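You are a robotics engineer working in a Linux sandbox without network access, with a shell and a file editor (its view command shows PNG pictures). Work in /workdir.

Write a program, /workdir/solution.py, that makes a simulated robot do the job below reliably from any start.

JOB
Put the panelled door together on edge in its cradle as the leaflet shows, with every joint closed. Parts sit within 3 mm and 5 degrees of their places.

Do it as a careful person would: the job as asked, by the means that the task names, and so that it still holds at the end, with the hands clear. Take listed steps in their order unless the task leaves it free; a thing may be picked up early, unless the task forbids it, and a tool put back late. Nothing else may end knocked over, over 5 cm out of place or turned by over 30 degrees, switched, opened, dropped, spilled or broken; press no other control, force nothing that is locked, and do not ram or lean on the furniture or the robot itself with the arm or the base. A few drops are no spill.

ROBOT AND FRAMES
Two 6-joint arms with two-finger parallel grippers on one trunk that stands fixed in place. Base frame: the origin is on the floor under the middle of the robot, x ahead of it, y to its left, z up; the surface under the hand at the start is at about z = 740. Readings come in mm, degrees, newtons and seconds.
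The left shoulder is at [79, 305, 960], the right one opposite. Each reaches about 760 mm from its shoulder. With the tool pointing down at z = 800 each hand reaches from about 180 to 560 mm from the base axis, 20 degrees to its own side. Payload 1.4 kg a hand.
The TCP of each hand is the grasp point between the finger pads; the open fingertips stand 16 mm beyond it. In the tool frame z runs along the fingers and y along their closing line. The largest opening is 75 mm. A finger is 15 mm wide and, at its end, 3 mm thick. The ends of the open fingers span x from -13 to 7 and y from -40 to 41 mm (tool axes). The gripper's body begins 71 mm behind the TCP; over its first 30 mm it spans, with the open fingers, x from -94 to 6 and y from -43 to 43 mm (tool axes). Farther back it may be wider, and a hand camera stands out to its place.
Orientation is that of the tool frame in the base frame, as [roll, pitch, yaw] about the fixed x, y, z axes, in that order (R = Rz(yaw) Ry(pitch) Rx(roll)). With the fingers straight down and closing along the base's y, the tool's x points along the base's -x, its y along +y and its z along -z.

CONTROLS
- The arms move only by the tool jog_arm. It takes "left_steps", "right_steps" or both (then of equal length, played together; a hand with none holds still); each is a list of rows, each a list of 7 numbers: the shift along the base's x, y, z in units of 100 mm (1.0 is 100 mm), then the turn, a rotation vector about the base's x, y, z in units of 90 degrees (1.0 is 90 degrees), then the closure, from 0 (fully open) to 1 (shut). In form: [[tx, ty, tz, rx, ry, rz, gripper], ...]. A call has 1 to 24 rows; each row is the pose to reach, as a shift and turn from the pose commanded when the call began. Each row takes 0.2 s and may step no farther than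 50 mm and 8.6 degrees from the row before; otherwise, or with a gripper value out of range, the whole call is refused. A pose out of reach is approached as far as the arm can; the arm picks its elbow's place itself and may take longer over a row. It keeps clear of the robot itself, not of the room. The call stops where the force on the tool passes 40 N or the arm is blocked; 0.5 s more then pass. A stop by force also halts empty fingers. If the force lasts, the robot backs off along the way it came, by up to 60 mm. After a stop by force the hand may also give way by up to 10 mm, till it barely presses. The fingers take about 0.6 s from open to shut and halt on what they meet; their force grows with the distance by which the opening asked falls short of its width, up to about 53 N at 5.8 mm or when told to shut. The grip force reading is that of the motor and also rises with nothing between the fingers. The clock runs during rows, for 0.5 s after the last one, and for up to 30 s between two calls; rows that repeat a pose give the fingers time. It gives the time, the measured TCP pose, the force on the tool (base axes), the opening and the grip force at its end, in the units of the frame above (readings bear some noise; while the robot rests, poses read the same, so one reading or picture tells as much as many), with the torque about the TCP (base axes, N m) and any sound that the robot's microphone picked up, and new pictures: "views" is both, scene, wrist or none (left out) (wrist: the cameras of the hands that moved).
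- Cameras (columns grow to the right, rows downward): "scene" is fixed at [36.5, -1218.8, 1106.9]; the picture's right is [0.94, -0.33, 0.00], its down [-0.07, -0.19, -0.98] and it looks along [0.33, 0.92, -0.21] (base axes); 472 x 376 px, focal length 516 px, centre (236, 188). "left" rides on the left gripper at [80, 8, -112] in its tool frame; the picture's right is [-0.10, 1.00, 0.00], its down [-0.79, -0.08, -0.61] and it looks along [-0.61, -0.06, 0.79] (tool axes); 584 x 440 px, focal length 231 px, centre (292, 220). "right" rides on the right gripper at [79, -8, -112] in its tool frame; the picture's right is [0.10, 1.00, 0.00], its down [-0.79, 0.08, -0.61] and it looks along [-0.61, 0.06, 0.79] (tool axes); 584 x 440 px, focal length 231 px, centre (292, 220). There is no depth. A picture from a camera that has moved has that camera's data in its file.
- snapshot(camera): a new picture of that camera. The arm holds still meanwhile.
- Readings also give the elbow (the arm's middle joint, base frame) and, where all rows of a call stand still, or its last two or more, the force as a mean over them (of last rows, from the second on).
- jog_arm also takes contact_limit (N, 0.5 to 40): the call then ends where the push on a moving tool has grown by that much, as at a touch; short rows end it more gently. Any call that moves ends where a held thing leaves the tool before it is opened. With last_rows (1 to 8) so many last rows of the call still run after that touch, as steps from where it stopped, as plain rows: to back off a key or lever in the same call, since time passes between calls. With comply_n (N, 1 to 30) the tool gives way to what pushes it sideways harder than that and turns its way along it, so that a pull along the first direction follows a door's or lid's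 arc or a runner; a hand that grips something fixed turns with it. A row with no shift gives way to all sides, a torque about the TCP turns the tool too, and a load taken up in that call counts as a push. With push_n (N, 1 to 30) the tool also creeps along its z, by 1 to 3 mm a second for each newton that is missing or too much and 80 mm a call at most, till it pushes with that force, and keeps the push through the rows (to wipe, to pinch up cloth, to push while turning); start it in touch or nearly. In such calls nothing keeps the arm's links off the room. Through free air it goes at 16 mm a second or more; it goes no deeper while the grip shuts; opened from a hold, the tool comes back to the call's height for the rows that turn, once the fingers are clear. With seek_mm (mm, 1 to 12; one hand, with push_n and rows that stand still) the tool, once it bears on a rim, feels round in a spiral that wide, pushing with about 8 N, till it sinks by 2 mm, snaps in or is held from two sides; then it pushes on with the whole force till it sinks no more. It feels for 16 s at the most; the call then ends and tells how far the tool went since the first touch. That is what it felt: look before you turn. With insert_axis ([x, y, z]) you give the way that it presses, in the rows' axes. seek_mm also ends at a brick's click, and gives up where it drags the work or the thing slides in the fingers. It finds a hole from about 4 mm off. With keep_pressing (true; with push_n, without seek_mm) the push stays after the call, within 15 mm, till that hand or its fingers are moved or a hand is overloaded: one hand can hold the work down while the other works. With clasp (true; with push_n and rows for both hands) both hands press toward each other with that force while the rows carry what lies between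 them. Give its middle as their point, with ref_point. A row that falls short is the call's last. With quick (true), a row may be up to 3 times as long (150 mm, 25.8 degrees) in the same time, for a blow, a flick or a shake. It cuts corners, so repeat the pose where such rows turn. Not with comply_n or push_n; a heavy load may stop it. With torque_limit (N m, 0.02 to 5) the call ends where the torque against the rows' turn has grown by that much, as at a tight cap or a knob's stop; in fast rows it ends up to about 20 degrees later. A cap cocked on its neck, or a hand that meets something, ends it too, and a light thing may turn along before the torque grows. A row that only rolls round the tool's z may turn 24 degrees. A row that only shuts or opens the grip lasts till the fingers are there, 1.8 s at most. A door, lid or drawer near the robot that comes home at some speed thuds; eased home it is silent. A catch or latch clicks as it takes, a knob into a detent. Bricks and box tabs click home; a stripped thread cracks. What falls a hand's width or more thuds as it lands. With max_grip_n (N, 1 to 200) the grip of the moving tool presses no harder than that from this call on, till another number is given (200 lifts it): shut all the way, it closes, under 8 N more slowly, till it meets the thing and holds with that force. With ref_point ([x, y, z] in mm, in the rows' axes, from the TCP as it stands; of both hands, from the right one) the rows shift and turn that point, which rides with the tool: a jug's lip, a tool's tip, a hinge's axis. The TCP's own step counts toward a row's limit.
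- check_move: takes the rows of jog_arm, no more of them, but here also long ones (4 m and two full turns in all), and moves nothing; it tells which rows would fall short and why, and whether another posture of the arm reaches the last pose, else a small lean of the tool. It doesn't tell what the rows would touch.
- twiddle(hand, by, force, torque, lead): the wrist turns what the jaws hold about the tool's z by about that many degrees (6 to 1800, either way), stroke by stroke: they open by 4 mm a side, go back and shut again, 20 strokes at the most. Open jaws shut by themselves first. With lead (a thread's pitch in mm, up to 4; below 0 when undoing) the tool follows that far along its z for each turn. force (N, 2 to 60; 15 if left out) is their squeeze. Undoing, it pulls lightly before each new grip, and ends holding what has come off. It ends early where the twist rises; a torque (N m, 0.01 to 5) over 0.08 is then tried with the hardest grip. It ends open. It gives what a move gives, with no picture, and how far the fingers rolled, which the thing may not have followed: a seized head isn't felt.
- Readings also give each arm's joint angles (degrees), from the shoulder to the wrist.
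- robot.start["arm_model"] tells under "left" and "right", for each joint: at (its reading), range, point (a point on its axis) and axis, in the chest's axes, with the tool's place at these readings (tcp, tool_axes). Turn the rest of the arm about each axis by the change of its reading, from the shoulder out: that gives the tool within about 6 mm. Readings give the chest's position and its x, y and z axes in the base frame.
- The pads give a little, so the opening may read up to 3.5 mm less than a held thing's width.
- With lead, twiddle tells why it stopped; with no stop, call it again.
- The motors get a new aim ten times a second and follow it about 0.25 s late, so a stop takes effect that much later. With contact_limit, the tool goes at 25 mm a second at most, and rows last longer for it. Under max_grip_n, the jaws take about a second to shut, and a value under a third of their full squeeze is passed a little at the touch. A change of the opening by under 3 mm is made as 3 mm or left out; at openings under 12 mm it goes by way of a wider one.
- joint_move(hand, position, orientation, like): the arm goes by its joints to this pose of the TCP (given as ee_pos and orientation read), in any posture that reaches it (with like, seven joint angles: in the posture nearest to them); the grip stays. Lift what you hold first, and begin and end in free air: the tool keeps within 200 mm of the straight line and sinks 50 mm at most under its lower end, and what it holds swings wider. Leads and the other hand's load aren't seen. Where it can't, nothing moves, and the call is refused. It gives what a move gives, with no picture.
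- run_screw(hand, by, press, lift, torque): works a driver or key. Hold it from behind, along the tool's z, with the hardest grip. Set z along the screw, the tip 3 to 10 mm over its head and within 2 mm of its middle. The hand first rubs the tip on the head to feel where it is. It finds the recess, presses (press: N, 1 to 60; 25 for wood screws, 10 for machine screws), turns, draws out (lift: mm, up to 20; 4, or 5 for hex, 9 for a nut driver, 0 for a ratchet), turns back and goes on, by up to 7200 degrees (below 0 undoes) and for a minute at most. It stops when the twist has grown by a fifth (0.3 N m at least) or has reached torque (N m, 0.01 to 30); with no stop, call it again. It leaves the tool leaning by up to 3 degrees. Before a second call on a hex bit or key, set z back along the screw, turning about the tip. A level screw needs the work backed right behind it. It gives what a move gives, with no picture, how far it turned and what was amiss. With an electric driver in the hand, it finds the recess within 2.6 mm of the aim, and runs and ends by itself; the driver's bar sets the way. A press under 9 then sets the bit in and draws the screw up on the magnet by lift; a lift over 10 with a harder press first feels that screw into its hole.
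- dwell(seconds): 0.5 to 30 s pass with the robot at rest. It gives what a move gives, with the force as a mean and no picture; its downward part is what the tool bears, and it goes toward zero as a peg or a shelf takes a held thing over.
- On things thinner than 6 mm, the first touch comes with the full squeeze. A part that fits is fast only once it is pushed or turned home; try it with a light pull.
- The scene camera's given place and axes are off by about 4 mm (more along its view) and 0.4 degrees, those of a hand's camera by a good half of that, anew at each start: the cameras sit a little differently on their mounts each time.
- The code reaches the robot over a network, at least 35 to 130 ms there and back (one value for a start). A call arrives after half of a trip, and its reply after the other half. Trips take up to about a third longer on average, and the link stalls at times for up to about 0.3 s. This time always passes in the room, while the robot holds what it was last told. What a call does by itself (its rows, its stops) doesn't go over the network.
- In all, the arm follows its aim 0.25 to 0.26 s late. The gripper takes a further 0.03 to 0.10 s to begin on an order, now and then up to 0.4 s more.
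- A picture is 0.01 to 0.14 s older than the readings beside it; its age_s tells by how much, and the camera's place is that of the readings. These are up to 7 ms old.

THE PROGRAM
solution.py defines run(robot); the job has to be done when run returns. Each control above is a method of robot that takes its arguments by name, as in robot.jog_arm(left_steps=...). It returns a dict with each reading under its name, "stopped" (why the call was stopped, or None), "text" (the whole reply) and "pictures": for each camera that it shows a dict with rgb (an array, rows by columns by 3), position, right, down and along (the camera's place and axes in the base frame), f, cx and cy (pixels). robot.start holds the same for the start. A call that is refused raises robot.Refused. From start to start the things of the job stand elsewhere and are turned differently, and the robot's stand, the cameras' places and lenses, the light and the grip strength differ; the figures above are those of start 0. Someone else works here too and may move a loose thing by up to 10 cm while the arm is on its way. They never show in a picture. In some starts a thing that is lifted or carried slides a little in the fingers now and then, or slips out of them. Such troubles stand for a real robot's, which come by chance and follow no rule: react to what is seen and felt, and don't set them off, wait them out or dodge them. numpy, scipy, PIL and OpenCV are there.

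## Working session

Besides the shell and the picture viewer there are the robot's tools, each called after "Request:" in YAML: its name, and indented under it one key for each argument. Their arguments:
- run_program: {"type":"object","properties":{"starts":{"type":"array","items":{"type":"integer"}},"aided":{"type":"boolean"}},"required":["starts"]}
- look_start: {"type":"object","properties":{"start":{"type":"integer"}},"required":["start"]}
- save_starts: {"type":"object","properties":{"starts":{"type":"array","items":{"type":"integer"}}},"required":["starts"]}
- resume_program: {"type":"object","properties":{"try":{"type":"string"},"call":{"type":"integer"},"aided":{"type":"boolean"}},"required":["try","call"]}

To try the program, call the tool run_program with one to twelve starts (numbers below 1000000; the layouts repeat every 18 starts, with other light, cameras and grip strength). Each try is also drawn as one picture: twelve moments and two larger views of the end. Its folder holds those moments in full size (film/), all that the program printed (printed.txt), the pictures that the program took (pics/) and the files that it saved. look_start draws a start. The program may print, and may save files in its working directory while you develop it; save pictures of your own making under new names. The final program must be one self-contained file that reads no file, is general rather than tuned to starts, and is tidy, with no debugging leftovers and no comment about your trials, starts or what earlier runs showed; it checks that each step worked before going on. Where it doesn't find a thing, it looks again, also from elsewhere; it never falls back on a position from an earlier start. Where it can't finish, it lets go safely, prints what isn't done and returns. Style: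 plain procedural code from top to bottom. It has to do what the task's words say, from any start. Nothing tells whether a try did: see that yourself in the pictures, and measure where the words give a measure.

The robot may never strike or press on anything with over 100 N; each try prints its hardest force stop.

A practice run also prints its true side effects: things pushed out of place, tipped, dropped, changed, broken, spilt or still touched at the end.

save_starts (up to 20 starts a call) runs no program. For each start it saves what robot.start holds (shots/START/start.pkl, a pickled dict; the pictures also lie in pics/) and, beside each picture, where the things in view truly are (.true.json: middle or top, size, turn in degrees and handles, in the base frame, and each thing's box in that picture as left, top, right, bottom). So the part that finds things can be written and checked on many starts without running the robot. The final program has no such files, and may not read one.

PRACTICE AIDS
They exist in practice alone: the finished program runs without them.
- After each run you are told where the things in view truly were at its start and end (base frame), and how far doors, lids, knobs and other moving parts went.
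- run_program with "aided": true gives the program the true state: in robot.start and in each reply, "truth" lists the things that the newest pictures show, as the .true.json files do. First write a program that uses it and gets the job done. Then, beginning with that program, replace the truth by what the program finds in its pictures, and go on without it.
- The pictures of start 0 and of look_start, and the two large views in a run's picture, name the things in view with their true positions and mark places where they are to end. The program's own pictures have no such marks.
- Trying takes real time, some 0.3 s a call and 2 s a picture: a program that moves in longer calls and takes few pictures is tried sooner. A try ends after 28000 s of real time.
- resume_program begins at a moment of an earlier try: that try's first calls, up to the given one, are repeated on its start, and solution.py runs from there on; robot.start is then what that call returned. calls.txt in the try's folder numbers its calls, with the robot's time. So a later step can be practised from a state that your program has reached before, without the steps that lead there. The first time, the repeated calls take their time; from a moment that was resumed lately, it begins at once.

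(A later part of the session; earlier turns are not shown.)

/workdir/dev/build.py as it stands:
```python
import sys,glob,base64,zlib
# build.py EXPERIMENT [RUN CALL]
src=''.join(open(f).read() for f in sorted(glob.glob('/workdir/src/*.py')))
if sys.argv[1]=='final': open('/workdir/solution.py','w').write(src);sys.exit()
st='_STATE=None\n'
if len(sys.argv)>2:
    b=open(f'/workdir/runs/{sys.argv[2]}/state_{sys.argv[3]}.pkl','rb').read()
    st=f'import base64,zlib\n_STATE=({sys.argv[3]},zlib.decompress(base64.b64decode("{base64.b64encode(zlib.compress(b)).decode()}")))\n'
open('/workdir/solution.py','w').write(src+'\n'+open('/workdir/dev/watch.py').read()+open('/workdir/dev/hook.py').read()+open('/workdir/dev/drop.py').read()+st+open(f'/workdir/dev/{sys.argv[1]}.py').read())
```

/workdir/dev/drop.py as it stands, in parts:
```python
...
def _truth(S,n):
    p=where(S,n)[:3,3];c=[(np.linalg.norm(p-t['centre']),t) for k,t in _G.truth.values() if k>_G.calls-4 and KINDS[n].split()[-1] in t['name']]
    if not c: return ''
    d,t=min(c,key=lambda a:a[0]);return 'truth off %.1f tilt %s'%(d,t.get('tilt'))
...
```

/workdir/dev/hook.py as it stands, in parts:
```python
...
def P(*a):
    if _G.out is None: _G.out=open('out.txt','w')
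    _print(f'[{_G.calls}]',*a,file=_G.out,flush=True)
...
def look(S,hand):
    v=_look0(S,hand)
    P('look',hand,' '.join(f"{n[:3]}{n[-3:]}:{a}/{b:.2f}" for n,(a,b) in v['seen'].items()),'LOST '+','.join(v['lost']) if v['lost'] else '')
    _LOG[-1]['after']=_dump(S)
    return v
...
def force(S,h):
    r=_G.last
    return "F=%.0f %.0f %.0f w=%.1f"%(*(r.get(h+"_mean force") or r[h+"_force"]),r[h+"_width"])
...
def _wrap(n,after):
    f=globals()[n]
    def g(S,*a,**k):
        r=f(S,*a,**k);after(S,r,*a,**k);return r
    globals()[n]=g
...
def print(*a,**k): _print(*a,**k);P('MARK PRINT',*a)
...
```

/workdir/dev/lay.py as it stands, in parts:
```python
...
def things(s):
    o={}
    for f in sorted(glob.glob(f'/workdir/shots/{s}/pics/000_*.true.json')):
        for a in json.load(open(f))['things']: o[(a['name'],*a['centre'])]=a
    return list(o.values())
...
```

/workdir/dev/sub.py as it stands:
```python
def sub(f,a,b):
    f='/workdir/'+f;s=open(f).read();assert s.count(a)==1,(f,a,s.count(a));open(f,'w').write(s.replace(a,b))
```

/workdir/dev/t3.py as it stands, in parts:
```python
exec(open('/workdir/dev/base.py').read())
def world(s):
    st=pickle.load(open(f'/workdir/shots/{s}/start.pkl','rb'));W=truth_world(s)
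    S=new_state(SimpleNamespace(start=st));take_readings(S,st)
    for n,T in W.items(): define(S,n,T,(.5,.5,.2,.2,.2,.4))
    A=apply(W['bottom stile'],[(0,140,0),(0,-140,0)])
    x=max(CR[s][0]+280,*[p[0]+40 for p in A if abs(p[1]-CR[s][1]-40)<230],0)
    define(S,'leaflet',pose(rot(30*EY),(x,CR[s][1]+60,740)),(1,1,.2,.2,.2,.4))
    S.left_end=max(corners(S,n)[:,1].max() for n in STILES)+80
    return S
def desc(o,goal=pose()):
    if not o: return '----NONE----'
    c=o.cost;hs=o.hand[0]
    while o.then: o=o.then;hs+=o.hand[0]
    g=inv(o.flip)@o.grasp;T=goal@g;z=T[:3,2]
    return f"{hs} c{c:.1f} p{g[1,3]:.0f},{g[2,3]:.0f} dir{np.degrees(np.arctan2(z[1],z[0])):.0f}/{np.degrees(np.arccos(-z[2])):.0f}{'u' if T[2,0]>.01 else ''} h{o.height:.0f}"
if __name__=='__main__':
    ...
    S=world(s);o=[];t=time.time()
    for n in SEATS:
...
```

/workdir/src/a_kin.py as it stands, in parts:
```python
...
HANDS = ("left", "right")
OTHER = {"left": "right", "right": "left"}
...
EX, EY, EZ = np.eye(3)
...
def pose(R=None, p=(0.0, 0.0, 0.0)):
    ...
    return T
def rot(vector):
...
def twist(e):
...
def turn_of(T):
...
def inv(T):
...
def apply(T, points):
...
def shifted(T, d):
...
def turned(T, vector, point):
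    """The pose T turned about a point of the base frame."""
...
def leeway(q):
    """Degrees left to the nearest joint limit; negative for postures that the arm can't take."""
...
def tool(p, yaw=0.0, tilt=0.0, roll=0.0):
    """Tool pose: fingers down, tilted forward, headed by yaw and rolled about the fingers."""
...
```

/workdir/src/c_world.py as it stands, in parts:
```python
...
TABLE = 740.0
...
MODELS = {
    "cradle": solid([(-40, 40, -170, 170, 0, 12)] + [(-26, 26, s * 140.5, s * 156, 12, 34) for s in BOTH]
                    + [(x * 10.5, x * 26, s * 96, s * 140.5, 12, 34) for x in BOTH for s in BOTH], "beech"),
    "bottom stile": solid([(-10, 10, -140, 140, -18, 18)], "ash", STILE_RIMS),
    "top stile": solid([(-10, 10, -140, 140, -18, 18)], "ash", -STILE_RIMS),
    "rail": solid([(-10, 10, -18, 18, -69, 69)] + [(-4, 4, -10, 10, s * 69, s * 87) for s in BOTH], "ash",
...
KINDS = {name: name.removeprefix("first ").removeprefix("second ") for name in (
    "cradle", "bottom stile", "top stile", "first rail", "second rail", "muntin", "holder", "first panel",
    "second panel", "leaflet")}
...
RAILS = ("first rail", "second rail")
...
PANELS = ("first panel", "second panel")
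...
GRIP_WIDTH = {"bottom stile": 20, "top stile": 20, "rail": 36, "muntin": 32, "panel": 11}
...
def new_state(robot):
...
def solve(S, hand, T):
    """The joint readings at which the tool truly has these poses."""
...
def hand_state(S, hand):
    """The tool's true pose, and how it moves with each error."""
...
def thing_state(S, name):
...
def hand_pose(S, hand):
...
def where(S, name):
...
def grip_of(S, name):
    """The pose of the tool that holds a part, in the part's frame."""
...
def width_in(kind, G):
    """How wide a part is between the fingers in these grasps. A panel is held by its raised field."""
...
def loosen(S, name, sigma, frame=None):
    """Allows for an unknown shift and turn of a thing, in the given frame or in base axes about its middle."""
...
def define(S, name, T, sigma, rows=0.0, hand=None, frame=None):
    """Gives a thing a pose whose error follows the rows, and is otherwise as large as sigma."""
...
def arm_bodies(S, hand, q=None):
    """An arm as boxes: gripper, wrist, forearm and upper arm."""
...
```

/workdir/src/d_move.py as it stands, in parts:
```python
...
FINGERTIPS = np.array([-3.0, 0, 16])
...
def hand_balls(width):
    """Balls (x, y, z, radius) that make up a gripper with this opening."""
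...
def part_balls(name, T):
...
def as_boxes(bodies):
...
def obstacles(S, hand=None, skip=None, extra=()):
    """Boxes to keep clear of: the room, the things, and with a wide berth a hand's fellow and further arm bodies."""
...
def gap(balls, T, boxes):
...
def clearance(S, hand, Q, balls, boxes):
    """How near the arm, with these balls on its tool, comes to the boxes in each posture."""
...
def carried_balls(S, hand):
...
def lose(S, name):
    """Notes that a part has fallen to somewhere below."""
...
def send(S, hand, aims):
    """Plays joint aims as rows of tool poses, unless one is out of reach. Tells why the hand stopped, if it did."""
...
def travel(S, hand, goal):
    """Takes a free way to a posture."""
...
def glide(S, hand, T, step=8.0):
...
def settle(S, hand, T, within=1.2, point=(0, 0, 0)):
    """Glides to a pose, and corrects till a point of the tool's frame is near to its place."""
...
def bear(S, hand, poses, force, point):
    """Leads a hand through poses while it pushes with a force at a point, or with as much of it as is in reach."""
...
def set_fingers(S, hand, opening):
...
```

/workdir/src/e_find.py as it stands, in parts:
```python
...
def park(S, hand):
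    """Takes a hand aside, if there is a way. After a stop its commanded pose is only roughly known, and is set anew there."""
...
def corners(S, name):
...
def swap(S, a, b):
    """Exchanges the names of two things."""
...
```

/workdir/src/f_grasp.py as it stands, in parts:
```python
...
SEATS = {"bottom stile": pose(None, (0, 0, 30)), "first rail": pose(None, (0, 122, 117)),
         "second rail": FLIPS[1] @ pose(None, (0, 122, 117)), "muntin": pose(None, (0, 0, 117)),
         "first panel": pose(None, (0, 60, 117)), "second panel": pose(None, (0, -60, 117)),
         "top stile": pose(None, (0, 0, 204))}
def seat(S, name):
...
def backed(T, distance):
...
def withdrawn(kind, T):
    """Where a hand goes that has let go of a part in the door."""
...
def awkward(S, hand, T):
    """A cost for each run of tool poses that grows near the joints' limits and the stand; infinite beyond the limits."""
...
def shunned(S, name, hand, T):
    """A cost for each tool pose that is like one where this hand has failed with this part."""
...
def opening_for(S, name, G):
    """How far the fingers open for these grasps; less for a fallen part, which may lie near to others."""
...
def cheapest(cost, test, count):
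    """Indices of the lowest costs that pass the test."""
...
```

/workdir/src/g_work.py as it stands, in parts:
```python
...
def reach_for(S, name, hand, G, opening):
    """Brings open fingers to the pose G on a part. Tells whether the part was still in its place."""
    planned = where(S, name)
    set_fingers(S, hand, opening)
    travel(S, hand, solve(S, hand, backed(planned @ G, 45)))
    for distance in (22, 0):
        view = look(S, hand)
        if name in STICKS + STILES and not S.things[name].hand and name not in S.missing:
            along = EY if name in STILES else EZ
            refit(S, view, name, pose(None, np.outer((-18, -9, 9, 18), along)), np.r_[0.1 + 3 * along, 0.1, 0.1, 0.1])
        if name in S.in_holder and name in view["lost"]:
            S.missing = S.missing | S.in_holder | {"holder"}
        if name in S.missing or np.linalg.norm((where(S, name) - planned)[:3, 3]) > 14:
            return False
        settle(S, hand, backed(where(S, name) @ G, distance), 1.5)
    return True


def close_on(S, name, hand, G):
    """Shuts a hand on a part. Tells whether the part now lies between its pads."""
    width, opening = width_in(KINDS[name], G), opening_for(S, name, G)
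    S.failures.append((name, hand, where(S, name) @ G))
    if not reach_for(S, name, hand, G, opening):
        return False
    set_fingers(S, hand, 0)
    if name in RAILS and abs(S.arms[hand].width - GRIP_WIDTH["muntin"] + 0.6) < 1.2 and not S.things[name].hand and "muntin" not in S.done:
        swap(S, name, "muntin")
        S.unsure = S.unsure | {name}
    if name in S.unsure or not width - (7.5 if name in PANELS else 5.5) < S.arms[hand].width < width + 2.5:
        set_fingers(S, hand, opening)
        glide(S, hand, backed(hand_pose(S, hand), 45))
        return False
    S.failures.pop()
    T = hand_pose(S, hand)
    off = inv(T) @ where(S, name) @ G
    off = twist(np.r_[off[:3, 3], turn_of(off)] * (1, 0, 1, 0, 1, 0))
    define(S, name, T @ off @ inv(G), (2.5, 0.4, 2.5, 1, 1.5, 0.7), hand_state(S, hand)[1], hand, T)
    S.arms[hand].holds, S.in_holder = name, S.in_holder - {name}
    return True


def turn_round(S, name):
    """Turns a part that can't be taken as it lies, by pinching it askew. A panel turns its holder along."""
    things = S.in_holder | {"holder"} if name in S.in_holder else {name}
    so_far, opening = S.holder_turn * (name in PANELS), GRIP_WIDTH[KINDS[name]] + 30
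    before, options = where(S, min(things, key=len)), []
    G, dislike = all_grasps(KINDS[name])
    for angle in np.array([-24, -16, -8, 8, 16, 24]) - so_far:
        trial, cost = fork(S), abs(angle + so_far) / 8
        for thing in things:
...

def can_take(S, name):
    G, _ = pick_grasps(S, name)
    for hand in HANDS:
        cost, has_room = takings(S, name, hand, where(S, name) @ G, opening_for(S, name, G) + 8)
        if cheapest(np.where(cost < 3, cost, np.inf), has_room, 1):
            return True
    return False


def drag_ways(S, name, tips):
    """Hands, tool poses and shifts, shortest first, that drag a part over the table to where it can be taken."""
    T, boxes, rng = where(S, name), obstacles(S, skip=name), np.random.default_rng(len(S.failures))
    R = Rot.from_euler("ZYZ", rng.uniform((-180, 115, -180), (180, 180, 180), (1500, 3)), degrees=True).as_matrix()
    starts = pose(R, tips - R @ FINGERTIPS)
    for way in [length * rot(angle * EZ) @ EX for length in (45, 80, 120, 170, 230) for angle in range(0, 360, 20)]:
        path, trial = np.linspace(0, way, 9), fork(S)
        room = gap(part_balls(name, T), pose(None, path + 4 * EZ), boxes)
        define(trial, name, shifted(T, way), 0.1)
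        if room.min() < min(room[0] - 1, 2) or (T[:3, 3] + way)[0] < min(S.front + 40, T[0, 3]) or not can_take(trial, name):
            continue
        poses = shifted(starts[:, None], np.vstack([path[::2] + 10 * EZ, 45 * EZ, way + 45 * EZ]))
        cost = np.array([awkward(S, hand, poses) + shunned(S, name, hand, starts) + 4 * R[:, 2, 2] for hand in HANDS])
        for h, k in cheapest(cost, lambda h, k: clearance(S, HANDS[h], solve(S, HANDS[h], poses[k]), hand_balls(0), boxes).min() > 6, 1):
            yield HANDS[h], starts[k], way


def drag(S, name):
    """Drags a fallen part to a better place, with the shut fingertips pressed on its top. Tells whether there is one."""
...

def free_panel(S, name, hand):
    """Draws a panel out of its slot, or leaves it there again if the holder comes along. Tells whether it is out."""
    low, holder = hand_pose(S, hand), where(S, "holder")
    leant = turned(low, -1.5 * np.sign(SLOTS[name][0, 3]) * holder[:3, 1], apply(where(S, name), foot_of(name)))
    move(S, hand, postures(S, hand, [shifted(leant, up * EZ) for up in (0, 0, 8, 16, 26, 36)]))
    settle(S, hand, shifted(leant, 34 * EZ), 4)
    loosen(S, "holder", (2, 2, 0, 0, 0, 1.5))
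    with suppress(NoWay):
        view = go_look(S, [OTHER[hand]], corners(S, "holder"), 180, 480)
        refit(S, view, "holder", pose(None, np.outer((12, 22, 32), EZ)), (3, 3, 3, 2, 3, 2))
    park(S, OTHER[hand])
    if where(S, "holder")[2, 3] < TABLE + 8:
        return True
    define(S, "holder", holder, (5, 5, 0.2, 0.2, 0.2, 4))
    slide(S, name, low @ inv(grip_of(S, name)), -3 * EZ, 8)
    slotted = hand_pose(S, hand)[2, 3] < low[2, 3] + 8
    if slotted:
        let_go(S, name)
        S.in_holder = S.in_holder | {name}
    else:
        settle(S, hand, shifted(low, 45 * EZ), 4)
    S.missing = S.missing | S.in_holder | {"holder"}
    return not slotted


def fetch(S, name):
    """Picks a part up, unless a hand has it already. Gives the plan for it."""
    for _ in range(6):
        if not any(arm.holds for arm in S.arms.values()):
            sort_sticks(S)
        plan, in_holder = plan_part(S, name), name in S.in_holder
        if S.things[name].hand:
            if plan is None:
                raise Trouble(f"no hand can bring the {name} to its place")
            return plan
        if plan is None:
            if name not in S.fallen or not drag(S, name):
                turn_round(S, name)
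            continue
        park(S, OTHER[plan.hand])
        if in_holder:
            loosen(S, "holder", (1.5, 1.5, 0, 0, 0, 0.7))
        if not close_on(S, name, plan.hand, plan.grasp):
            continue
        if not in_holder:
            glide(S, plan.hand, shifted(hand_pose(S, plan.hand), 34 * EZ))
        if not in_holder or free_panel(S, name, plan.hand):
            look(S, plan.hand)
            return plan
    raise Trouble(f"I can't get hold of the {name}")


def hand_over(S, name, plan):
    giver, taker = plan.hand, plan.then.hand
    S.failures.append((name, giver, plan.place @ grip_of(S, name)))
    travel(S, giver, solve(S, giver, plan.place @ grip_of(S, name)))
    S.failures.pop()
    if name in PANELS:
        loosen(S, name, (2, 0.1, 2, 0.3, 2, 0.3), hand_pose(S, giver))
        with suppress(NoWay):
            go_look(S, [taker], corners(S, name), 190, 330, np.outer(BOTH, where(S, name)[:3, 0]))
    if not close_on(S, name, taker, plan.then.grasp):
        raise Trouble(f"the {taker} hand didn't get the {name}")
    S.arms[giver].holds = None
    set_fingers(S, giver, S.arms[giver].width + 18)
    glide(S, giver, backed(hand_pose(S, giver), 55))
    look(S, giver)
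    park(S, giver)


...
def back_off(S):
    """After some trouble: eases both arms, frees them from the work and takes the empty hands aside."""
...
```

```bash
cd /workdir; cat > dev/scoop0.py <<'E'
SCOOP_OPENING = 55


def touches(point, seed):
    """Poses of a hand, steep ones first, in which the lowest corner of its shut fingertips is at a point."""
    angles = np.random.default_rng(seed).uniform((-180, 115, -180), (180, 180, 180), (1500, 3))
    R = Rot.from_euler("ZYZ", angles, degrees=True).as_matrix()
    tips = FINGERTIPS - np.clip(4 * R[:, 2], -1, 1) * (6, 2, 0)
    return pose(R, point - (R @ tips[..., None])[..., 0])


def scoops(S, name):
    """Ways to take a panel that lies flat: one hand tips it up by its far tongue, the other gets under the near one."""
    T, boxes, found = where(S, name), obstacles(S, skip=name), []
    for edge in (50 * EY, -50 * EY, 75 * EZ, -75 * EZ):
        far, length = apply(T, edge), 2 * np.abs(edge).sum()
        F = pose(rot(np.degrees(np.arctan2(*(far - T[:3, 3])[1::-1])) * EZ), (*far[:2], TABLE))
        tilts = pose(np.array([rot(slope * EY) for slope in (30, 40, 50, 60) for _ in range(10)]))
        G = np.array([tool((14 - length, 0, 3), 0, 90, roll) @ pose(rot(skew * EY)) for roll in (90, -90) for skew in range(-30, 31, 15)] * 4)
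        last = F @ tilts @ G
        tips = (last @ pose(None, FINGERTIPS - np.outer(np.sign(G[:, 2, 1]), EY) * SCOOP_OPENING / 2))[:, :3, 3]
        spots = apply(F, [(-length - 15, 0, 45), (-length - 12, 0, 8), (12 - length, 0, 8)])
        paths = shifted(last[:, None], np.concatenate([spots - tips[:, None], np.tile([0 * EZ, 40 * EZ], (len(G), 1, 1))], 1))
        raised = F @ tilts @ inv(F) @ shifted(T, -2.5 * EZ)
        presses = touches(apply(F, (-6, 0, 8.5)), len(S.failures))
        presses = presses[(presses[:, :3, 2] @ F[:3, 0] < -0.2)]
        presses = np.stack([presses, backed(presses, 45)], 1)
        for hand in HANDS:
            helper, wide, shut = OTHER[hand], hand_balls(SCOOP_OPENING), hand_balls(0)
            cost = awkward(S, hand, paths) + shunned(S, name, hand, last) + np.abs(G[:, 1, 2]) * 3 - tilts[:, 0, 0] * 3
            help_cost = awkward(S, helper, presses) + shunned(S, name, helper, presses[:, 0]) + 3 * presses[:, 0, 2, 2]
            if not (np.isfinite(cost).any() and np.isfinite(help_cost).any()):
                continue
            for k, in cheapest(cost, lambda k: np.all(clearance(S, hand, solve(S, hand, paths[k]), wide, boxes) > (10, 1, 1, 5, 5)), 3):
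                Q = solve(S, hand, paths[k, 1:4])
                apart = as_boxes([body for q in Q[::2] for body in arm_bodies(S, hand, q)])
                panel = as_boxes([(MODELS["panel"], raised[k])])

                def has_room(j):
                    R = solve(S, helper, presses[j])
                    return (gap(shut[shut[:, 2] < 0], presses[j, 0], panel) > 3 and clearance(S, helper, R, shut, boxes).min() > 3
                            and clearance(S, helper, R, shut, apart).min() > 20
                            and clearance(S, hand, Q, wide, as_boxes(arm_bodies(S, helper, R[0]))).min() > 20)

                found += [(cost[k] + help_cost[j], hand, paths[k], raised[k], presses[j, 0], F) for j, in cheapest(help_cost, has_room, 1)]
    return sorted(found, key=lambda option: option[0])
E
cat > dev/t62.py <<'E'
exec(open('/workdir/dev/t3.py').read().split("if __name__")[0])
exec(open('/workdir/dev/scoop0.py').read())
for s in map(int,sys.argv[1].split(',')):
    S=world(s);cx,cy=CR[s];t=time.time();n0=0
    for n in list(SEATS)[:4]: define(S,n,seat(S,n),.1)
    name='first panel';print(s,CR[s],'holder',where(S,'holder')[:2,3].round(0),'top',where(S,'top stile')[:2,3].round(0))
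    ys=range(300,-401,-70);print('     ',' '.join('%4d'%y for y in ys))
    for x in range(640,cx-200,-70):
        o=[]
        for y in ys:
            w=''
            for yaw in (0,45,90,135):
                T=pose(rot(yaw*EZ)@rot(90*EY),(x,y,745.5));define(S,name,T,.1)
                if gap(part_balls(name,T),pose(None,5*EZ),obstacles(S,skip=name))<3: w+='#';continue
                f=scoops(S,name);n0+=1;w+='%d'%np.clip(f[0][0]+6,0,9) if f else '.'
            o.append(w)
        print('%4d '%x,' '.join(o),flush=True)
    print((time.time()-t)/n0)
E
(timeout 500 python3 dev/t62.py 13,11,17 > /tmp/a.txt 2>&1 &) ; timeout 500 python3 dev/t62.py 0,8,4; cat /tmp/a.txt
```

```text
0 (470, -30) holder [ 566. -348.] top [494. 339.]
       300  230  160   90   20  -50 -120 -190 -260 -330 -400
 640  ..## .... .... ..2. .... .... .... .... #### #### ####
 570  #### .... ##.. ##1# ##1# ##.# ##.# ##.# #### #### ####
 500  #### .##2 #### #### #### #### #### #### #### #### ####
 430  #### #### #### #### #### #### #### #### .### #02# ##38
 360  #### #### #11# ##0# ##0# ##1# ##0# ##0# 1111 1111 4511
 290  #30# #203 0203 0103 0303 0303 0302 0302 0202 0303 070.
0.4643518063757155
8 (520, 170) holder [ 616. -176.] top [541. 555.]
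       300  230  160   90   20  -50 -120 -190 -260 -330 -400
 640  .#.# .#.# .#.# .#.# .#.# #### #### #### #### ..## ....
 570  #### #### #### #### #### #### #### #### #### .... ....
 500  #### #### #### #### #### #### #11# #### ###0 3.30 ....
 430  #### #### #### #### #### ###0 0000 0000 0000 1010 8.38
 360  0101 0100 0101 0101 0101 0001 0001 0001 0101 0101 4511
0.44073742866516114
4 (420, 170) holder [ 538. -120.] top [391. 483.]
       300  230  160   90   20  -50 -120 -190 -260 -330 -400
 640  .#.# .#.# .#2# .#6# .#.# #### #### #.## .... .... ....
 570  .... ..4. .... .... .##. #### #### #### ..## .... ....
 500  #### #### #### #### #### #### #### #### .##0 7.30 ....
 430  #### #### #### #### #### #### #### #### 1010 1010 8.38
 360  #### #### #### #### #### #### 1101 0001 0101 0101 4511
 290  0#0# 1#0# 2#0# 0#0# 0#0# 0.02 0302 0101 0101 0202 070.
0.2857395025688832
13 (370, -30) holder [ 450. -311.] top [354. 339.]
       300  230  160   90   20  -50 -120 -190 -260 -330 -400
 640  .### #### #### #### #### #### #### #### .#.. .... ....
 570  #..# ...# 2#2# 1#1# 1#1# 1#1# 1#1# .#.. ##.# ##.# #..#
 500  #### .... 0112 0#0# 0#0# 0#0# 0#0# #### #### #### ####
 430  #### .#.. #### #### #### #### #### #### #### #### ####
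 360  #### .#.# #### #### #### #### #### #### #### #### ####
 290  #### .... #### #### #### #### #### #### 1##3 ..24 0.2.
 220  #### ##.# ##2# ##2# ##.# ##.# ##.# ##2# ##3# ##3# ##3#
0.29207994062689285
11 (520, -30) holder [ 632. -360.] top [497. 291.]
       300  230  160   90   20  -50 -120 -190 -260 -330 -400
 640  #### #### .#.. .#.# .#.# .#.# .#.# .#.# #### #### ####
 570  #### #### #### #### #### #### #### #### #### #### ####
 500  #### #### #### #### #### #### #### #### .### 7#3# .#.#
 430  #### #### #### #### #### #### #### #### 10#0 1010 8.38
 360  #### .### 0100 0100 0101 0101 0101 0001 0101 0101 4511
0.4802641073862712
17 (370, 120) holder [ 558. -140.] top [334. 349.]
       300  230  160   90   20  -50 -120 -190 -260 -330 -400
 640  #### #### #### #### #### #### #### #### ..## .... ....
 570  .#.# .#3# 2#1# 1#1# .#1# #### #### #### .### .... ....
 500  .#.. .#1# 0#1# .#0# 1#1# #### #### #### .### 7.30 ....
 430  #### #### #### #### #### #### 1### 3#0# 2010 2020 8.38
 360  #### #### #### #### #### #### .### 1001 1101 1111 4511
 290  #### #### #### #### #### #### 1.#2 1302 1302 0302 070.
 220  #### #### ##.# ##.# ##.# ##2# ##2# ##2# ##2# ##3# ##3#
0.3514257986611182
```

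```bash
cd /workdir; python3 - <<'E'
exec(open('dev/sub.py').read())
s=open('src/g_work.py').read()
a=s.index('def close_on');b=s.index('def turn_round');c=s.index('def can_take');d=s.index('def free_panel')
close='''def close_on(S, name, hand, G):
    """Shuts a hand on a part. Tells whether the part now lies between its pads; if not, the hand has withdrawn."""
    width, opening = width_in(KINDS[name], G), S.arms[hand].width
    set_fingers(S, hand, 0)
    if name in RAILS and abs(S.arms[hand].width - GRIP_WIDTH["muntin"] + 0.6) < 1.2 and not S.things[name].hand and "muntin" not in S.done:
        swap(S, name, "muntin")
        S.unsure = S.unsure | {name}
    if name in S.unsure or not width - (7.5 if name in PANELS else 5.5) < S.arms[hand].width < width + 2.5:
        set_fingers(S, hand, opening)
        glide(S, hand, backed(hand_pose(S, hand), 45))
        return False
    T = hand_pose(S, hand)
    off = inv(T) @ where(S, name) @ G
    off = twist(np.r_[off[:3, 3], turn_of(off)] * (1, 0, 1, 0, 1, 0))
    define(S, name, T @ off @ inv(G), (2.5, 0.4, 2.5, 1, 1.5, 0.7), hand_state(S, hand)[1], hand, T)
    S.arms[hand].holds, S.in_holder = name, S.in_holder - {name}
    return True


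def take(S, name, hand, G):
    """Grasps a part. Tells whether that has worked."""
    S.failures.append((name, hand, where(S, name) @ G))
    if reach_for(S, name, hand, G, opening_for(S, name, G)) and close_on(S, name, hand, G):
        S.failures.pop()
    return S.arms[hand].holds == name


'''
fallen='''# ---------------------------------------------------------------- taking parts that have fallen

SCOOP_OPENING = 55


def laid(name, T):
    """The pose in which a part comes to lie on the bare table."""
    half = MODELS[KINDS[name]]["high"].max(0)
    k = np.argmax(np.abs(T[2, :3]) * (half < 20))
    R = Rot.align_vectors([EZ], [T[:3, k] * np.sign(T[2, k])])[0].as_matrix()
    return pose(R @ T[:3, :3], (*T[:2, 3], TABLE + half[k]))


def touches(S, point):
    """Poses of a hand in which the lowest corner of its shut fingertips is at a point."""
    angles = np.random.default_rng(len(S.failures)).uniform((-180, 115, -180), (180, 180, 180), (1500, 3))
    R = Rot.from_euler("ZYZ", angles, degrees=True).as_matrix()
    tips = FINGERTIPS - np.clip(4 * R[:, 2], -1, 1) * (6, 2, 0)
    return pose(R, point - (R @ tips[..., None])[..., 0])


@cache
def scoop_paths(length):
    """How a panel of this length is tilted up, and the tool poses that do it, in a frame on the table at its far edge."""
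    level = [tool((14 - length, 0, 3), 0, 90, roll) @ pose(rot(skew * EY)) for roll in (90, -90) for skew in range(-30, 31, 15)]
    tilts, paths = [], []
    for tilt in [pose(rot(slope * EY)) for slope in (30, 40, 50, 60)]:
        for T in tilt @ np.array(level):
            lower_tip = apply(T, FINGERTIPS - np.sign(T[2, 1]) * SCOOP_OPENING / 2 * EY)
            spots = np.array([(-15 - length, 0, 45), (-12 - length, 0, 8), (12 - length, 0, 8), lower_tip, lower_tip + 40 * EZ])
            tilts, paths = tilts + [tilt], paths + [shifted(T, spots - lower_tip)]
    return np.array(tilts), np.array(paths)


def scoops(S, name):
    """Ways to take a panel that lies flat: one hand presses on its far tongue, the other gets under the near one."""
    T, boxes, found = where(S, name), obstacles(S, skip=name), []
    wide, shut = hand_balls(SCOOP_OPENING), hand_balls(0)
    for edge in (50 * EY, -50 * EY, 75 * EZ, -75 * EZ) if name in PANELS and corners(S, name)[:, 2].max() < TABLE + 15 else ():
        x, y, _ = T[:3, :3] @ edge
        F = pose(rot(np.degrees(np.arctan2(y, x)) * EZ), T[:3, 3] + (x, y, -5.5))
        tilts, paths = (F @ poses for poses in scoop_paths(2 * np.abs(edge).sum()))
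        raised, presses = tilts @ inv(F) @ shifted(T, -2.5 * EZ), touches(S, apply(F, (-6, 0, 8.5)))
        presses = presses[presses[:, :3, 2] @ F[:3, 0] < -0.2]
        presses = np.stack([presses, backed(presses, 45)], 1)
        for hand, helper in OTHER.items():
            skew, flatness = np.abs(paths[:, 0, :3, 2] @ F[:3, 1]), tilts[:, 2, 2]
            cost = awkward(S, hand, paths) + shunned(S, name, hand, paths[:, 3]) + 3 * skew - 3 * flatness
            help_cost = awkward(S, helper, presses) + shunned(S, name, helper, presses[:, 0]) + 3 * presses[:, 0, 2, 2]
            for k, in cheapest(cost, lambda k: np.all(clearance(S, hand, solve(S, hand, paths[k]), wide, boxes) > (10, 0, 0, 5, 5)), 3):
                Q = solve(S, hand, paths[k, 1:4])
                scooper, panel = as_boxes(arm_bodies(S, hand, Q[0]) + arm_bodies(S, hand, Q[2])), as_boxes([(MODELS["panel"], raised[k])])

                def has_room(j):
                    R = solve(S, helper, presses[j])
                    return (gap(shut[shut[:, 2] < 0], presses[j, 0], panel) > 3 and clearance(S, helper, R, shut, boxes).min() > 2
                            and clearance(S, helper, R, shut, scooper).min() > 20
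                            and clearance(S, hand, Q, wide, as_boxes(arm_bodies(S, helper, R[0]))).min() > 20)

                found += [(cost[k] + help_cost[j], hand, paths[k], *(inv(T) @ P for P in (presses[j, 0], F, raised[k])))
                          for j, in cheapest(help_cost, has_room, 1)]
    return found


def scoop(S, name):
    """Takes a panel that lies flat. Tells whether there was a way to try."""
    options = scoops(S, name)
    if not options:
        return False
    _, hand, path, touch, edge, raised = min(options, key=lambda option: option[0])
    helper, T = OTHER[hand], where(S, name)
    S.failures += [(name, hand, path[3]), (name, helper, T @ touch)]
    park(S, helper)
    set_fingers(S, hand, SCOOP_OPENING)
    travel(S, hand, solve(S, hand, path[0]))
    look(S, hand)
    if name in S.missing or not reach_for(S, name, helper, backed(touch, 5), 0):
        return True
    T, path = where(S, name), where(S, name) @ inv(T) @ path
    bear(S, helper, [T @ touch] * 4, -10 * EZ, apply(T @ touch, FINGERTIPS))
    pivot = T @ edge @ pose(None, -18 * EX)
    define(S, name, turned(T, 7 * pivot[:3, 1], pivot[:3, 3]), (2, 2, 0.3, 0.3, 3, 1), thing_state(S, name)[1], frame=pivot)
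    look(S, hand)
    if corners(S, name)[:, 2].max() > T[2, 3] + 10:
        settle(S, hand, path[1], 1.5)
        glide(S, hand, path[2], 4)
        glide(S, hand, path[3], 5)
        settle(S, hand, path[3], 4)
        define(S, name, T @ raised, 1.0)
        close_on(S, name, hand, inv(T @ raised) @ path[3])
    bear(S, helper, [hand_pose(S, helper)], 2 * EZ, apply(T @ touch, FINGERTIPS))
    glide(S, helper, backed(hand_pose(S, helper), 50))
    if S.arms[hand].holds:
        glide(S, hand, shifted(hand_pose(S, hand), 40 * EZ))
        loosen(S, name, (3, 0.1, 4, 0.3, 4, 0.3), hand_pose(S, hand))
        look(S, helper)
    else:
        lose(S, name)
    set_fingers(S, helper, 45)
    park(S, helper)
    return True


'''
s=s[:a]+close+s[b:c]+s[d:]
rest=open('src/g_work.py').read()[c:d]
s=s.replace('def fetch(S, name):',fallen+rest+'def fetch(S, name):')
open('src/g_work.py','w').write(s)
sub('src/g_work.py','if not close_on(S, name, plan.hand, plan.grasp):','if not take(S, name, plan.hand, plan.grasp):')
sub('src/g_work.py','if not close_on(S, name, taker, plan.then.grasp):','if not take(S, name, taker, plan.then.grasp):')
sub('src/g_work.py','if name not in S.fallen or not drag(S, name):','if name not in S.fallen or not (scoop(S, name) or drag(S, name)):')
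sub('src/g_work.py','''            return True
    return False


def drag_ways''','''            return True
    return bool(scoops(S, name))


def drag_ways''')
sub('src/g_work.py','''    T, boxes, rng = where(S, name), obstacles(S, skip=name), np.random.default_rng(len(S.failures))
    R = Rot.from_euler("ZYZ", rng.uniform((-180, 115, -180), (180, 180, 180), (1500, 3)), degrees=True).as_matrix()
    starts = pose(R, tips - R @ FINGERTIPS)
''','''    T, boxes, starts = where(S, name), obstacles(S, skip=name), touches(S, tips)
''')
sub('src/g_work.py','define(trial, name, shifted(T, way), 0.1)','define(trial, name, laid(name, shifted(T, way)), 0.1)')
sub('src/g_work.py','+ 4 * R[:, 2, 2] for hand','+ 4 * starts[:, 2, 2] for hand')
sub('src/g_work.py','''    for _ in range(6):
        if not any(arm.holds''','''    for _ in range(10):
        if not any(arm.holds''')
E
cat >> dev/drop.py <<'E'
_wrap('scoop',lambda S,r,n:P('MARK scooped',n,r,S.things[n].hand,where(S,n)[:3,3].round(0)))
_wrap('bear',lambda S,r,h,ps,F,p:S.arms[h].holds or P('bear',h,np.round(F,1),force(S,h)))
E
cat > dev/ex19.py <<'E'
def _run0(robot):
    S=new_state(robot);name="first panel";rng=np.random.default_rng(int(np.asarray(S.robot.start['pictures']['left']['rgb']).sum()))
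    for i in range(5):
        try:
            plan=fetch(S,name);h=plan.hand;look(S,h);P('MARK held',i,h,force(S,h),grip_of(S,name)[:3,3].round(0),_truth(S,name))
            if i==4: break
            for k in range(300):
                T=pose(rot(rng.uniform(-40,40)*EZ)@hand_pose(S,h)[:3,:3]@rot(rng.normal(size=3)*15),(*(where(S,'cradle')[:2,3]+rng.uniform((-130,-330),(100,100))),rng.uniform(900,1000)))
                q=solve(S,h,T)
                if leeway(q)>8 and clearance(S,h,q,carried_balls(S,h),obstacles(S,h))[0]>30: break
            travel(S,h,q);_G.open=0.6;send(S,h,[S.arms[h].aim]*3);_G.open=None;P('MARK DROP',where(S,name)[:3,3].round(0));set_fingers(S,h,0)
        except Trouble as t:
            print('Trying again',t);back_off(S)
E
python3 dev/build.py ex11; timeout 550 python3 dev/mock2.py 0 | tail -3; python3 dev/build.py ex19
```

```text
The door is together.
```

Request:
run_program:
  starts: [0,4]
  aided: true

```text
start 0: the program ran to its end; ended at 810 s after 490 calls; force stops 0; side effects: none; picture: runs/041_start0/film.png
truly, at the start (base frame, mm): ash stile middle [597.0, 9.0, 758.0], turned -73.0 degrees; ash stile middle [494.0, 339.0, 758.0], turned 25.0 degrees; ash rail middle [347.0, -213.0, 750.0], turned -106.0 degrees; ash rail middle [339.0, -420.0, 750.0], turned -97.0 degrees; ash muntin middle [338.0, -339.0, 750.0], turned -79.0 degrees; walnut panel middle [544.0, -334.0, 823.0], turned -123.0 degrees; walnut panel middle [588.0, -363.0, 823.0], turned -123.0 degrees; model drawer middle [326.0, 595.0, 760.0], turned -87.0 degrees; model drawer middle [439.0, 595.0, 760.0], turned -90.0 degrees; model drawer middle [552.0, 595.0, 760.0], turned -93.0 degrees; striped model door middle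 [331.0, 725.0, 793.0], turned -90.0 degrees; striped model door middle [369.0, 725.0, 793.0], turned -90.0 degrees; panel holder middle [566.0, -348.0, 752.0], turned -123.0 degrees; narrow model backboard middle [411.0, 725.0, 793.0], turned -90.0 degrees; narrow model backboard middle [449.0, 725.0, 793.0], turned -90.0 degrees; back holder middle [430.0, 725.0, 753.0], turned -90.0 degrees
truly, at the end (base frame, mm): ash stile middle [598.0, 9.0, 758.0], turned -73.0 degrees; ash stile middle [494.0, 339.0, 758.0], turned 25.0 degrees; ash rail middle [347.0, -213.0, 750.0], turned -106.0 degrees; ash rail middle [339.0, -420.0, 750.0], turned -97.0 degrees; ash muntin middle [338.0, -339.0, 750.0], turned -79.0 degrees; walnut panel middle [540.0, -65.0, 768.0], turned -28.0 degrees; walnut panel middle [587.0, -362.0, 823.0], turned -124.0 degrees; model drawer middle [326.0, 595.0, 760.0], turned -87.0 degrees; striped model door middle [331.0, 725.0, 793.0], turned -90.0 degrees; model drawer middle [439.0, 595.0, 760.0], turned -90.0 degrees; striped model door middle [369.0, 725.0, 793.0], turned -90.0 degrees; narrow model backboard middle [411.0, 725.0, 793.0], turned -90.0 degrees; narrow model backboard middle [449.0, 725.0, 793.0], turned -90.0 degrees; back holder middle [430.0, 725.0, 753.0], turned -90.0 degrees; wide model backboard middle [487.0, 725.0, 793.0], turned -90.0 degrees; model drawer middle [552.0, 595.0, 760.0], turned -93.0 degrees
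Trying again the first panel has slipped out of the right hand
Trying again the first panel has slipped out of the right hand
Trying again no hand can bring the first panel to its place
Trying again no hand can bring the first panel to its place
Trying again no hand can bring the first panel to its place

start 4: the program ran to its end; ended at 294 s after 221 calls; force stops 0; side effects: none; picture: runs/041_start4/film.png
truly, at the start (base frame, mm): ash stile middle [388.0, 395.0, 758.0], turned -7.0 degrees; ash stile middle [391.0, 483.0, 758.0], turned 8.0 degrees; ash rail middle [302.0, -63.0, 750.0], turned -94.0 degrees; ash rail middle [348.0, -222.0, 750.0], turned -75.0 degrees; ash muntin middle [360.0, -124.0, 750.0], turned -93.0 degrees; walnut panel middle [516.0, -107.0, 823.0], turned -118.0 degrees; walnut panel middle [561.0, -132.0, 823.0], turned -118.0 degrees
truly, at the end (base frame, mm): ash stile middle [388.0, 395.0, 758.0], turned -7.0 degrees; ash stile middle [391.0, 483.0, 758.0], turned 8.0 degrees; ash rail middle [302.0, -63.0, 750.0], turned -94.0 degrees; ash rail middle [348.0, -222.0, 750.0], turned -75.0 degrees; ash muntin middle [360.0, -124.0, 750.0], turned -93.0 degrees; walnut panel middle [504.0, 229.0, 752.0], turned -25.0 degrees; walnut panel middle [561.0, -132.0, 823.0], turned -118.0 degrees; model drawer middle [276.0, 795.0, 760.0], turned -87.0 degrees; model drawer middle [389.0, 795.0, 760.0], turned -90.0 degrees
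Trying again the first panel has slipped out of the right hand
Trying again no hand can bring the first panel to its place
Trying again no hand can bring the first panel to its place
Trying again no hand can bring the first panel to its place
Trying again no hand can bring the first panel to its place
```

```bash
cd /workdir; for s in 0 4; do echo == $s; grep -vE '\] (look|best|inspected)' runs/041_start$s/out.txt | cut -c1-150 | head -70; done
```

```text
== 0
[27] MARK sorted t=52.6 cpu=6 real=25 checks=16
[27] plan first panel r c1.4 p0,52 dir91/70 h0
[37] hold first panel right True F=-1 -1 3 w=10.5
[46] MARK freed True [ 560.55 -340.54  739.87] [-22.78  -1.5  116.19]
[47] MARK fetched first panel t=100.4 cpu=10 real=46 checks=30
[48] MARK held 0 right F=1 1 -3 w=10.5 [-0.  0. 54.] truth off 7.8 tilt 2
[50] MARK DROP [ 488. -235.  873.]
[51] MARK PRINT Trying again the first panel has slipped out of the right hand
[51] TRACE notice_drop:721 < send:740 < set_fingers:837 < _run0:2457
[117] MARK tracked first panel False [ 489. -234.  540.] [-0. -0.  1.] truth off 252.4 tilt 0
[135] MARK tracked first panel True [483. -97. 774.] [ 0.97 -0.09 -0.23] truth off 11.7 tilt 103
[135] MARK sorted t=361.4 cpu=104 real=220 checks=79
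[135] plan first panel rl c5.6 p0,52 dir-89/55 h0
[147] hold first panel right True F=-3 -1 3 w=9.2
[149] MARK fetched first panel t=401.7 cpu=110 real=238 checks=88
[150] MARK held 1 right F=3 0 -6 w=9.2 [  0.  40. -52.] truth off 10.5 tilt 103
[152] MARK DROP [ 403. -148.  953.]
[153] MARK PRINT Trying again the first panel has slipped out of the right hand
[153] TRACE notice_drop:721 < send:740 < set_fingers:837 < _run0:2457
[196] MARK tracked first panel True [556. -54. 774.] [ 0.98 -0.04 -0.19] truth off 21.7 tilt 101
[210] REFIT cradle 0.63>0.71 [0.  1.4 0. ] [-0.  0.  0.]
[218] MARK tracked bottom stile True [588.  16. 758.] [0. 0. 1.] truth off 12.1 tilt 0
[235] MARK tracked first panel True [546. -68. 771.] [-0.98  0.04 -0.19] truth off 11.3 tilt 101
[238] MARK sorted t=651.4 cpu=197 real=409 checks=137
[238] plan first panel ----NONE----
[238] MARK scooped first panel False None [546. -69. 770.]
[247] bear right [-0.  0. -5.] F=2 3 9 w=0.0
[248] bear right [-2.3  1.9 -5. ] F=7 2 5 w=0.0
[249] bear right [-2.3  1.9 -5. ] F=8 3 4 w=0.0
[250] bear right [-2.3  1.9 -5. ] F=3 2 0 w=0.0
[251] bear right [-2.3  1.9 -5. ] F=7 4 -2 w=0.0
[252] bear right [-2.3  1.9 -5. ] F=6 4 -1 w=0.0
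[253] bear right [-2.3  1.9 -5. ] F=6 4 -1 w=0.0
[254] bear right [-2.3  1.9 -5. ] F=4 3 -2 w=0.0
[255] bear right [-2.3  1.9 -5. ] F=6 5 -2 w=0.0
[256] bear right [-2.3  1.9 -5. ] F=4 4 -3 w=0.0
[257] bear right [-2.3  1.9 -5. ] F=2 1 -2 w=0.0
[258] bear right [-2.3  1.9 -5. ] F=-1 -2 -0 w=0.0
[259] bear right [-2.3  1.9 -5. ] F=0 -2 -1 w=0.0
[260] bear right [0. 0. 2.] F=0 0 -1 w=0.0
[262] MARK dragged first panel True [370.  79. 540.]
[281] MARK tracked first panel True [531. -58. 768.] [-0.99 -0.08  0.08] truth off 11.3 tilt 96
[281] MARK sorted t=754.8 cpu=223 real=470 checks=169
[281] plan first panel ----NONE----
[281] MARK scooped first panel False None [531. -58. 768.]
[281] MARK dragged first panel False [531. -58. 768.]
[281] plan first panel ----NONE----
[281] plan first panel ----NONE----
[281] plan first panel ----NONE----
[281] plan first panel ----NONE----
[281] plan first panel ----NONE----
[281] plan first panel ----NONE----
[281] MARK PRINT Trying again no hand can bring the first panel to its place
[281] TRACE turn_round:1665 < fetch:1869 < _run0:2451
[291] MARK sorted t=783.5 cpu=229 real=485 checks=175
[291] plan first panel ----NONE----
[291] MARK scooped first panel False None [531. -58. 768.]
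[291] MARK dragged first panel False [531. -58. 768.]
[291] plan first panel ----NONE----
[291] plan first panel ----NONE----
[291] plan first panel ----NONE----
[291] plan first panel ----NONE----
[291] plan first panel ----NONE----
[291] plan first panel ----NONE----
[291] MARK PRINT Trying again no hand can bring the first panel to its place
[291] TRACE turn_round:1665 < fetch:1869 < _run0:2451
[299] MARK sorted t=796.5 cpu=236 real=496 checks=179
[299] plan first panel ----NONE----
[299] MARK scooped first panel False None [531. -58. 768.]
[299] MARK dragged first panel False [531. -58. 768.]
== 4
[27] MARK sorted t=52.7 cpu=5 real=23 checks=16
[27] plan first panel r c0.9 p0,52 dir92/85 h0
[38] hold first panel right True F=-4 0 3 w=10.5
[47] MARK freed True [ 539.62 -106.49  739.97] [-24.66  -0.62 115.58]
[48] MARK fetched first panel t=98.6 cpu=10 real=44 checks=31
[49] MARK held 0 right F=0 -1 -4 w=10.5 [ 0.  2. 54.] truth off 12.1 tilt 2
[51] MARK DROP [399.  94. 916.]
[52] MARK PRINT Trying again the first panel has slipped out of the right hand
[52] TRACE notice_drop:721 < send:740 < set_fingers:837 < _run0:2457
[78] MARK tracked first panel True [492. 211. 751.] [0.99 0.12 0.06] truth off 14.7 tilt 93
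[78] MARK sorted t=165.0 cpu=25 real=80 checks=48
[78] plan first panel ----NONE----
[78] MARK scooped first panel False None [492. 211. 751.]
[85] bear left [ 0.  0. -5.] F=1 -1 8 w=0.0
[86] bear left [ 0.5  3.  -5. ] F=-0 -0 7 w=0.0
[87] bear left [ 0.5  3.  -5. ] F=5 -3 3 w=0.0
[88] bear left [ 0.5  3.  -5. ] F=6 -4 5 w=0.0
[89] bear left [0. 0. 2.] F=0 -1 -0 w=0.0
[91] MARK dragged first panel True [500. 255. 540.]
[105] MARK tracked first panel True [495. 242. 751.] [-1.    0.03 -0.09] truth off 15.7 tilt 95
[105] MARK sorted t=232.4 cpu=42 real=115 checks=66
[105] plan first panel ----NONE----
[105] MARK scooped first panel False None [495. 242. 751.]
[105] MARK dragged first panel False [495. 242. 751.]
[105] plan first panel ----NONE----
[105] plan first panel ----NONE----
[105] plan first panel ----NONE----
[105] plan first panel ----NONE----
[105] plan first panel ----NONE----
[105] plan first panel ----NONE----
[105] MARK PRINT Trying again no hand can bring the first panel to its place
[105] TRACE turn_round:1665 < fetch:1869 < _run0:2451
[114] MARK sorted t=256.5 cpu=47 real=127 checks=71
[114] plan first panel ----NONE----
[114] MARK scooped first panel False None [495. 242. 750.]
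[114] MARK dragged first panel False [495. 242. 750.]
[114] plan first panel ----NONE----
[114] plan first panel ----NONE----
[114] plan first panel ----NONE----
[114] plan first panel ----NONE----
[114] plan first panel ----NONE----
[114] plan first panel ----NONE----
[114] MARK PRINT Trying again no hand can bring the first panel to its place
[114] TRACE turn_round:1665 < fetch:1869 < _run0:2451
[122] MARK sorted t=269.2 cpu=52 real=136 checks=75
[122] plan first panel ----NONE----
[122] MARK scooped first panel False None [496. 242. 751.]
[122] MARK dragged first panel False [496. 242. 751.]
[122] plan first panel ----NONE----
[122] plan first panel ----NONE----
[122] plan first panel ----NONE----
[122] plan first panel ----NONE----
[122] plan first panel ----NONE----
[122] plan first panel ----NONE----
[122] MARK PRINT Trying again no hand can bring the first panel to its place
[122] TRACE turn_round:1665 < fetch:1869 < _run0:2451
[130] MARK sorted t=281.2 cpu=56 real=146 checks=79
[130] plan first panel ----NONE----
[130] MARK scooped first panel False None [496. 242. 751.]
[130] MARK dragged first panel False [496. 242. 751.]
[130] plan first panel ----NONE----
[130] plan first panel ----NONE----
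[130] plan first panel ----NONE----
[130] plan first panel ----NONE----
[130] plan first panel ----NONE----
[130] plan first panel ----NONE----
[130] MARK PRINT Trying again no hand can bring the first panel to its place
[130] TRACE turn_round:1665 < fetch:1869 < _run0:2451
[138] MARK end t=293.5 cpu=62 real=155 checks=83
```

```bash
cd /workdir; grep -E '\] look' runs/041_start4/out.txt | sed -n '30,60p' | cut -c1-60 | tr '\n' ';' | cut -c1-600; echo; python3 dev/pv.py 041_start4 78,84,105 3 0.9; cp dev/s.png dev/s1.png; python3 dev/pv.py 041_start0 235,246,281 3 0.9; python3 -c "
import cv2,numpy as np
cv2.imwrite('dev/s.png',np.vstack([cv2.imread('dev/s1.png'),cv2.imread('dev/s.png')]))"
```

```text
[102] look left cradle:248/0.69 holder:36/0.79 secnel:16/0.6;[105] look left cradle:202/0.69 botile:155/0.73 topile:45/0.;[109] look left cradle:155/0.87 botile:154/0.73 topile:45/0.;[114] look right  ;[118] look left cradle:149/0.74 botile:138/0.82 topile:104/0;[122] look right  ;[126] look left cradle:148/0.76 botile:138/0.84 topile:104/0;[130] look right  ;[134] look left cradle:149/0.74 botile:138/0.81 topile:103/0;[138] look right  ;
Traceback (most recent call last):
  File "/workdir/dev/pv.py", line 17, in <module>
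    raw=k.endswith('r');l=L[int(k.rstrip('r'))];S,v=state(l)
                                                    ~~~~~^^^
  File "/workdir/dev/pv.py", line 13, in state
    return S,take_view(S,l['args']['camera'])
                         ~~~~~~~~~^^^^^^^^^^
KeyError: 'camera'
Traceback (most recent call last):
  File "/workdir/dev/pv.py", line 17, in <module>
    raw=k.endswith('r');l=L[int(k.rstrip('r'))];S,v=state(l)
                                                    ~~~~~^^^
  File "/workdir/dev/pv.py", line 13, in state
    return S,take_view(S,l['args']['camera'])
                         ~~~~~~~~~^^^^^^^^^^
KeyError: 'camera'
```

```bash
cd /workdir; cat dev/pv.py; grep -E '\] look' runs/041_start4/out.txt | cut -d' ' -f1 | tr '\n' ' '; echo;  grep -E '\] look' runs/041_start0/out.txt | cut -d' ' -f1 | tr '\n' ' '
```

```text
# pv.py RUN call,call,... [cols] [scale] [crop u0,v0,u1,v1 in upright picture] : pictures with overlay
exec(open('/workdir/dev/base.py').read())
def load(run,only=None):
    f=open(f'/workdir/runs/{run}/log.pkl','rb');o=[]
    for _ in range(99999):
        try: l=pickle.load(f)
        except EOFError: break
        o+=[a for a in (l if isinstance(l,list) else [l]) if only is None or a['n'] in only]
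    return o
def state(l,key='after'):
    S=SimpleNamespace(**pickle.loads(l.get(key) or l['S']))
    S.robot=SimpleNamespace(start={'pictures':l['reply']['pictures']},snapshot=lambda camera:l['reply'])
    return S,take_view(S,l['args']['camera'])
if __name__=='__main__':
    L={l["n"]:l for l in load(sys.argv[1])};ims=[];sc=float(sys.argv[4]) if len(sys.argv)>4 else 1
    for k in sys.argv[2].split(','):
        raw=k.endswith('r');l=L[int(k.rstrip('r'))];S,v=state(l)
        im=overlay(S,v,s=sc) if not raw else np.ascontiguousarray(cv2.resize((255*(v['rgb']/255)**.8).astype('u1'),None,fx=sc,fy=sc,interpolation=cv2.INTER_CUBIC)[::-1,::-1])
        if len(sys.argv)>5: a,b,c,d=[int(float(t)*sc) for t in sys.argv[5].split(',')];im=np.ascontiguousarray(im[b:d,a:c])
        cv2.putText(im,k,(5,20),0,.7,(255,255,0),2);ims.append(im)
    sheet(ims,int(sys.argv[3]) if len(sys.argv)>3 else 3,'/workdir/dev/s.png')
[4] [6] [8] [10] [13] [15] [17] [19] [23] [25] [27] [31] [35] [45] [48] [49] [56] [60] [64] [67] [70] [72] [75] [78] [82] [93] [95] [97] [99] [102] [105] [109] [114] [118] [122] [126] [130] [134] [138] 
[4] [6] [8] [10] [13] [15] [17] [19] [22] [25] [27] [31] [34] [44] [47] [48] [55] [59] [62] [64] [67] [69] [72] [74] [76] [78] [80] [82] [85] [87] [90] [92] [94] [96] [99] [102] [104] [106] [109] [111] [114] [117] [119] [121] [123] [125] [127] [129] [132] [135] [141] [145] [149] [150] [157] [161] [164] [166] [169] [171] [174] [177] [180] [182] [184] [186] [189] [191] [194] [196] [199] [201] [203] [205] [207] [210] [212] [214] [216] [218] [221] [223] [225] [227] [229] [231] [233] [235] [238] [243] [264] [266] [268] [270] [273] [276] [278] [281] [285] [289] [295] [299] [303] [307] 
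```

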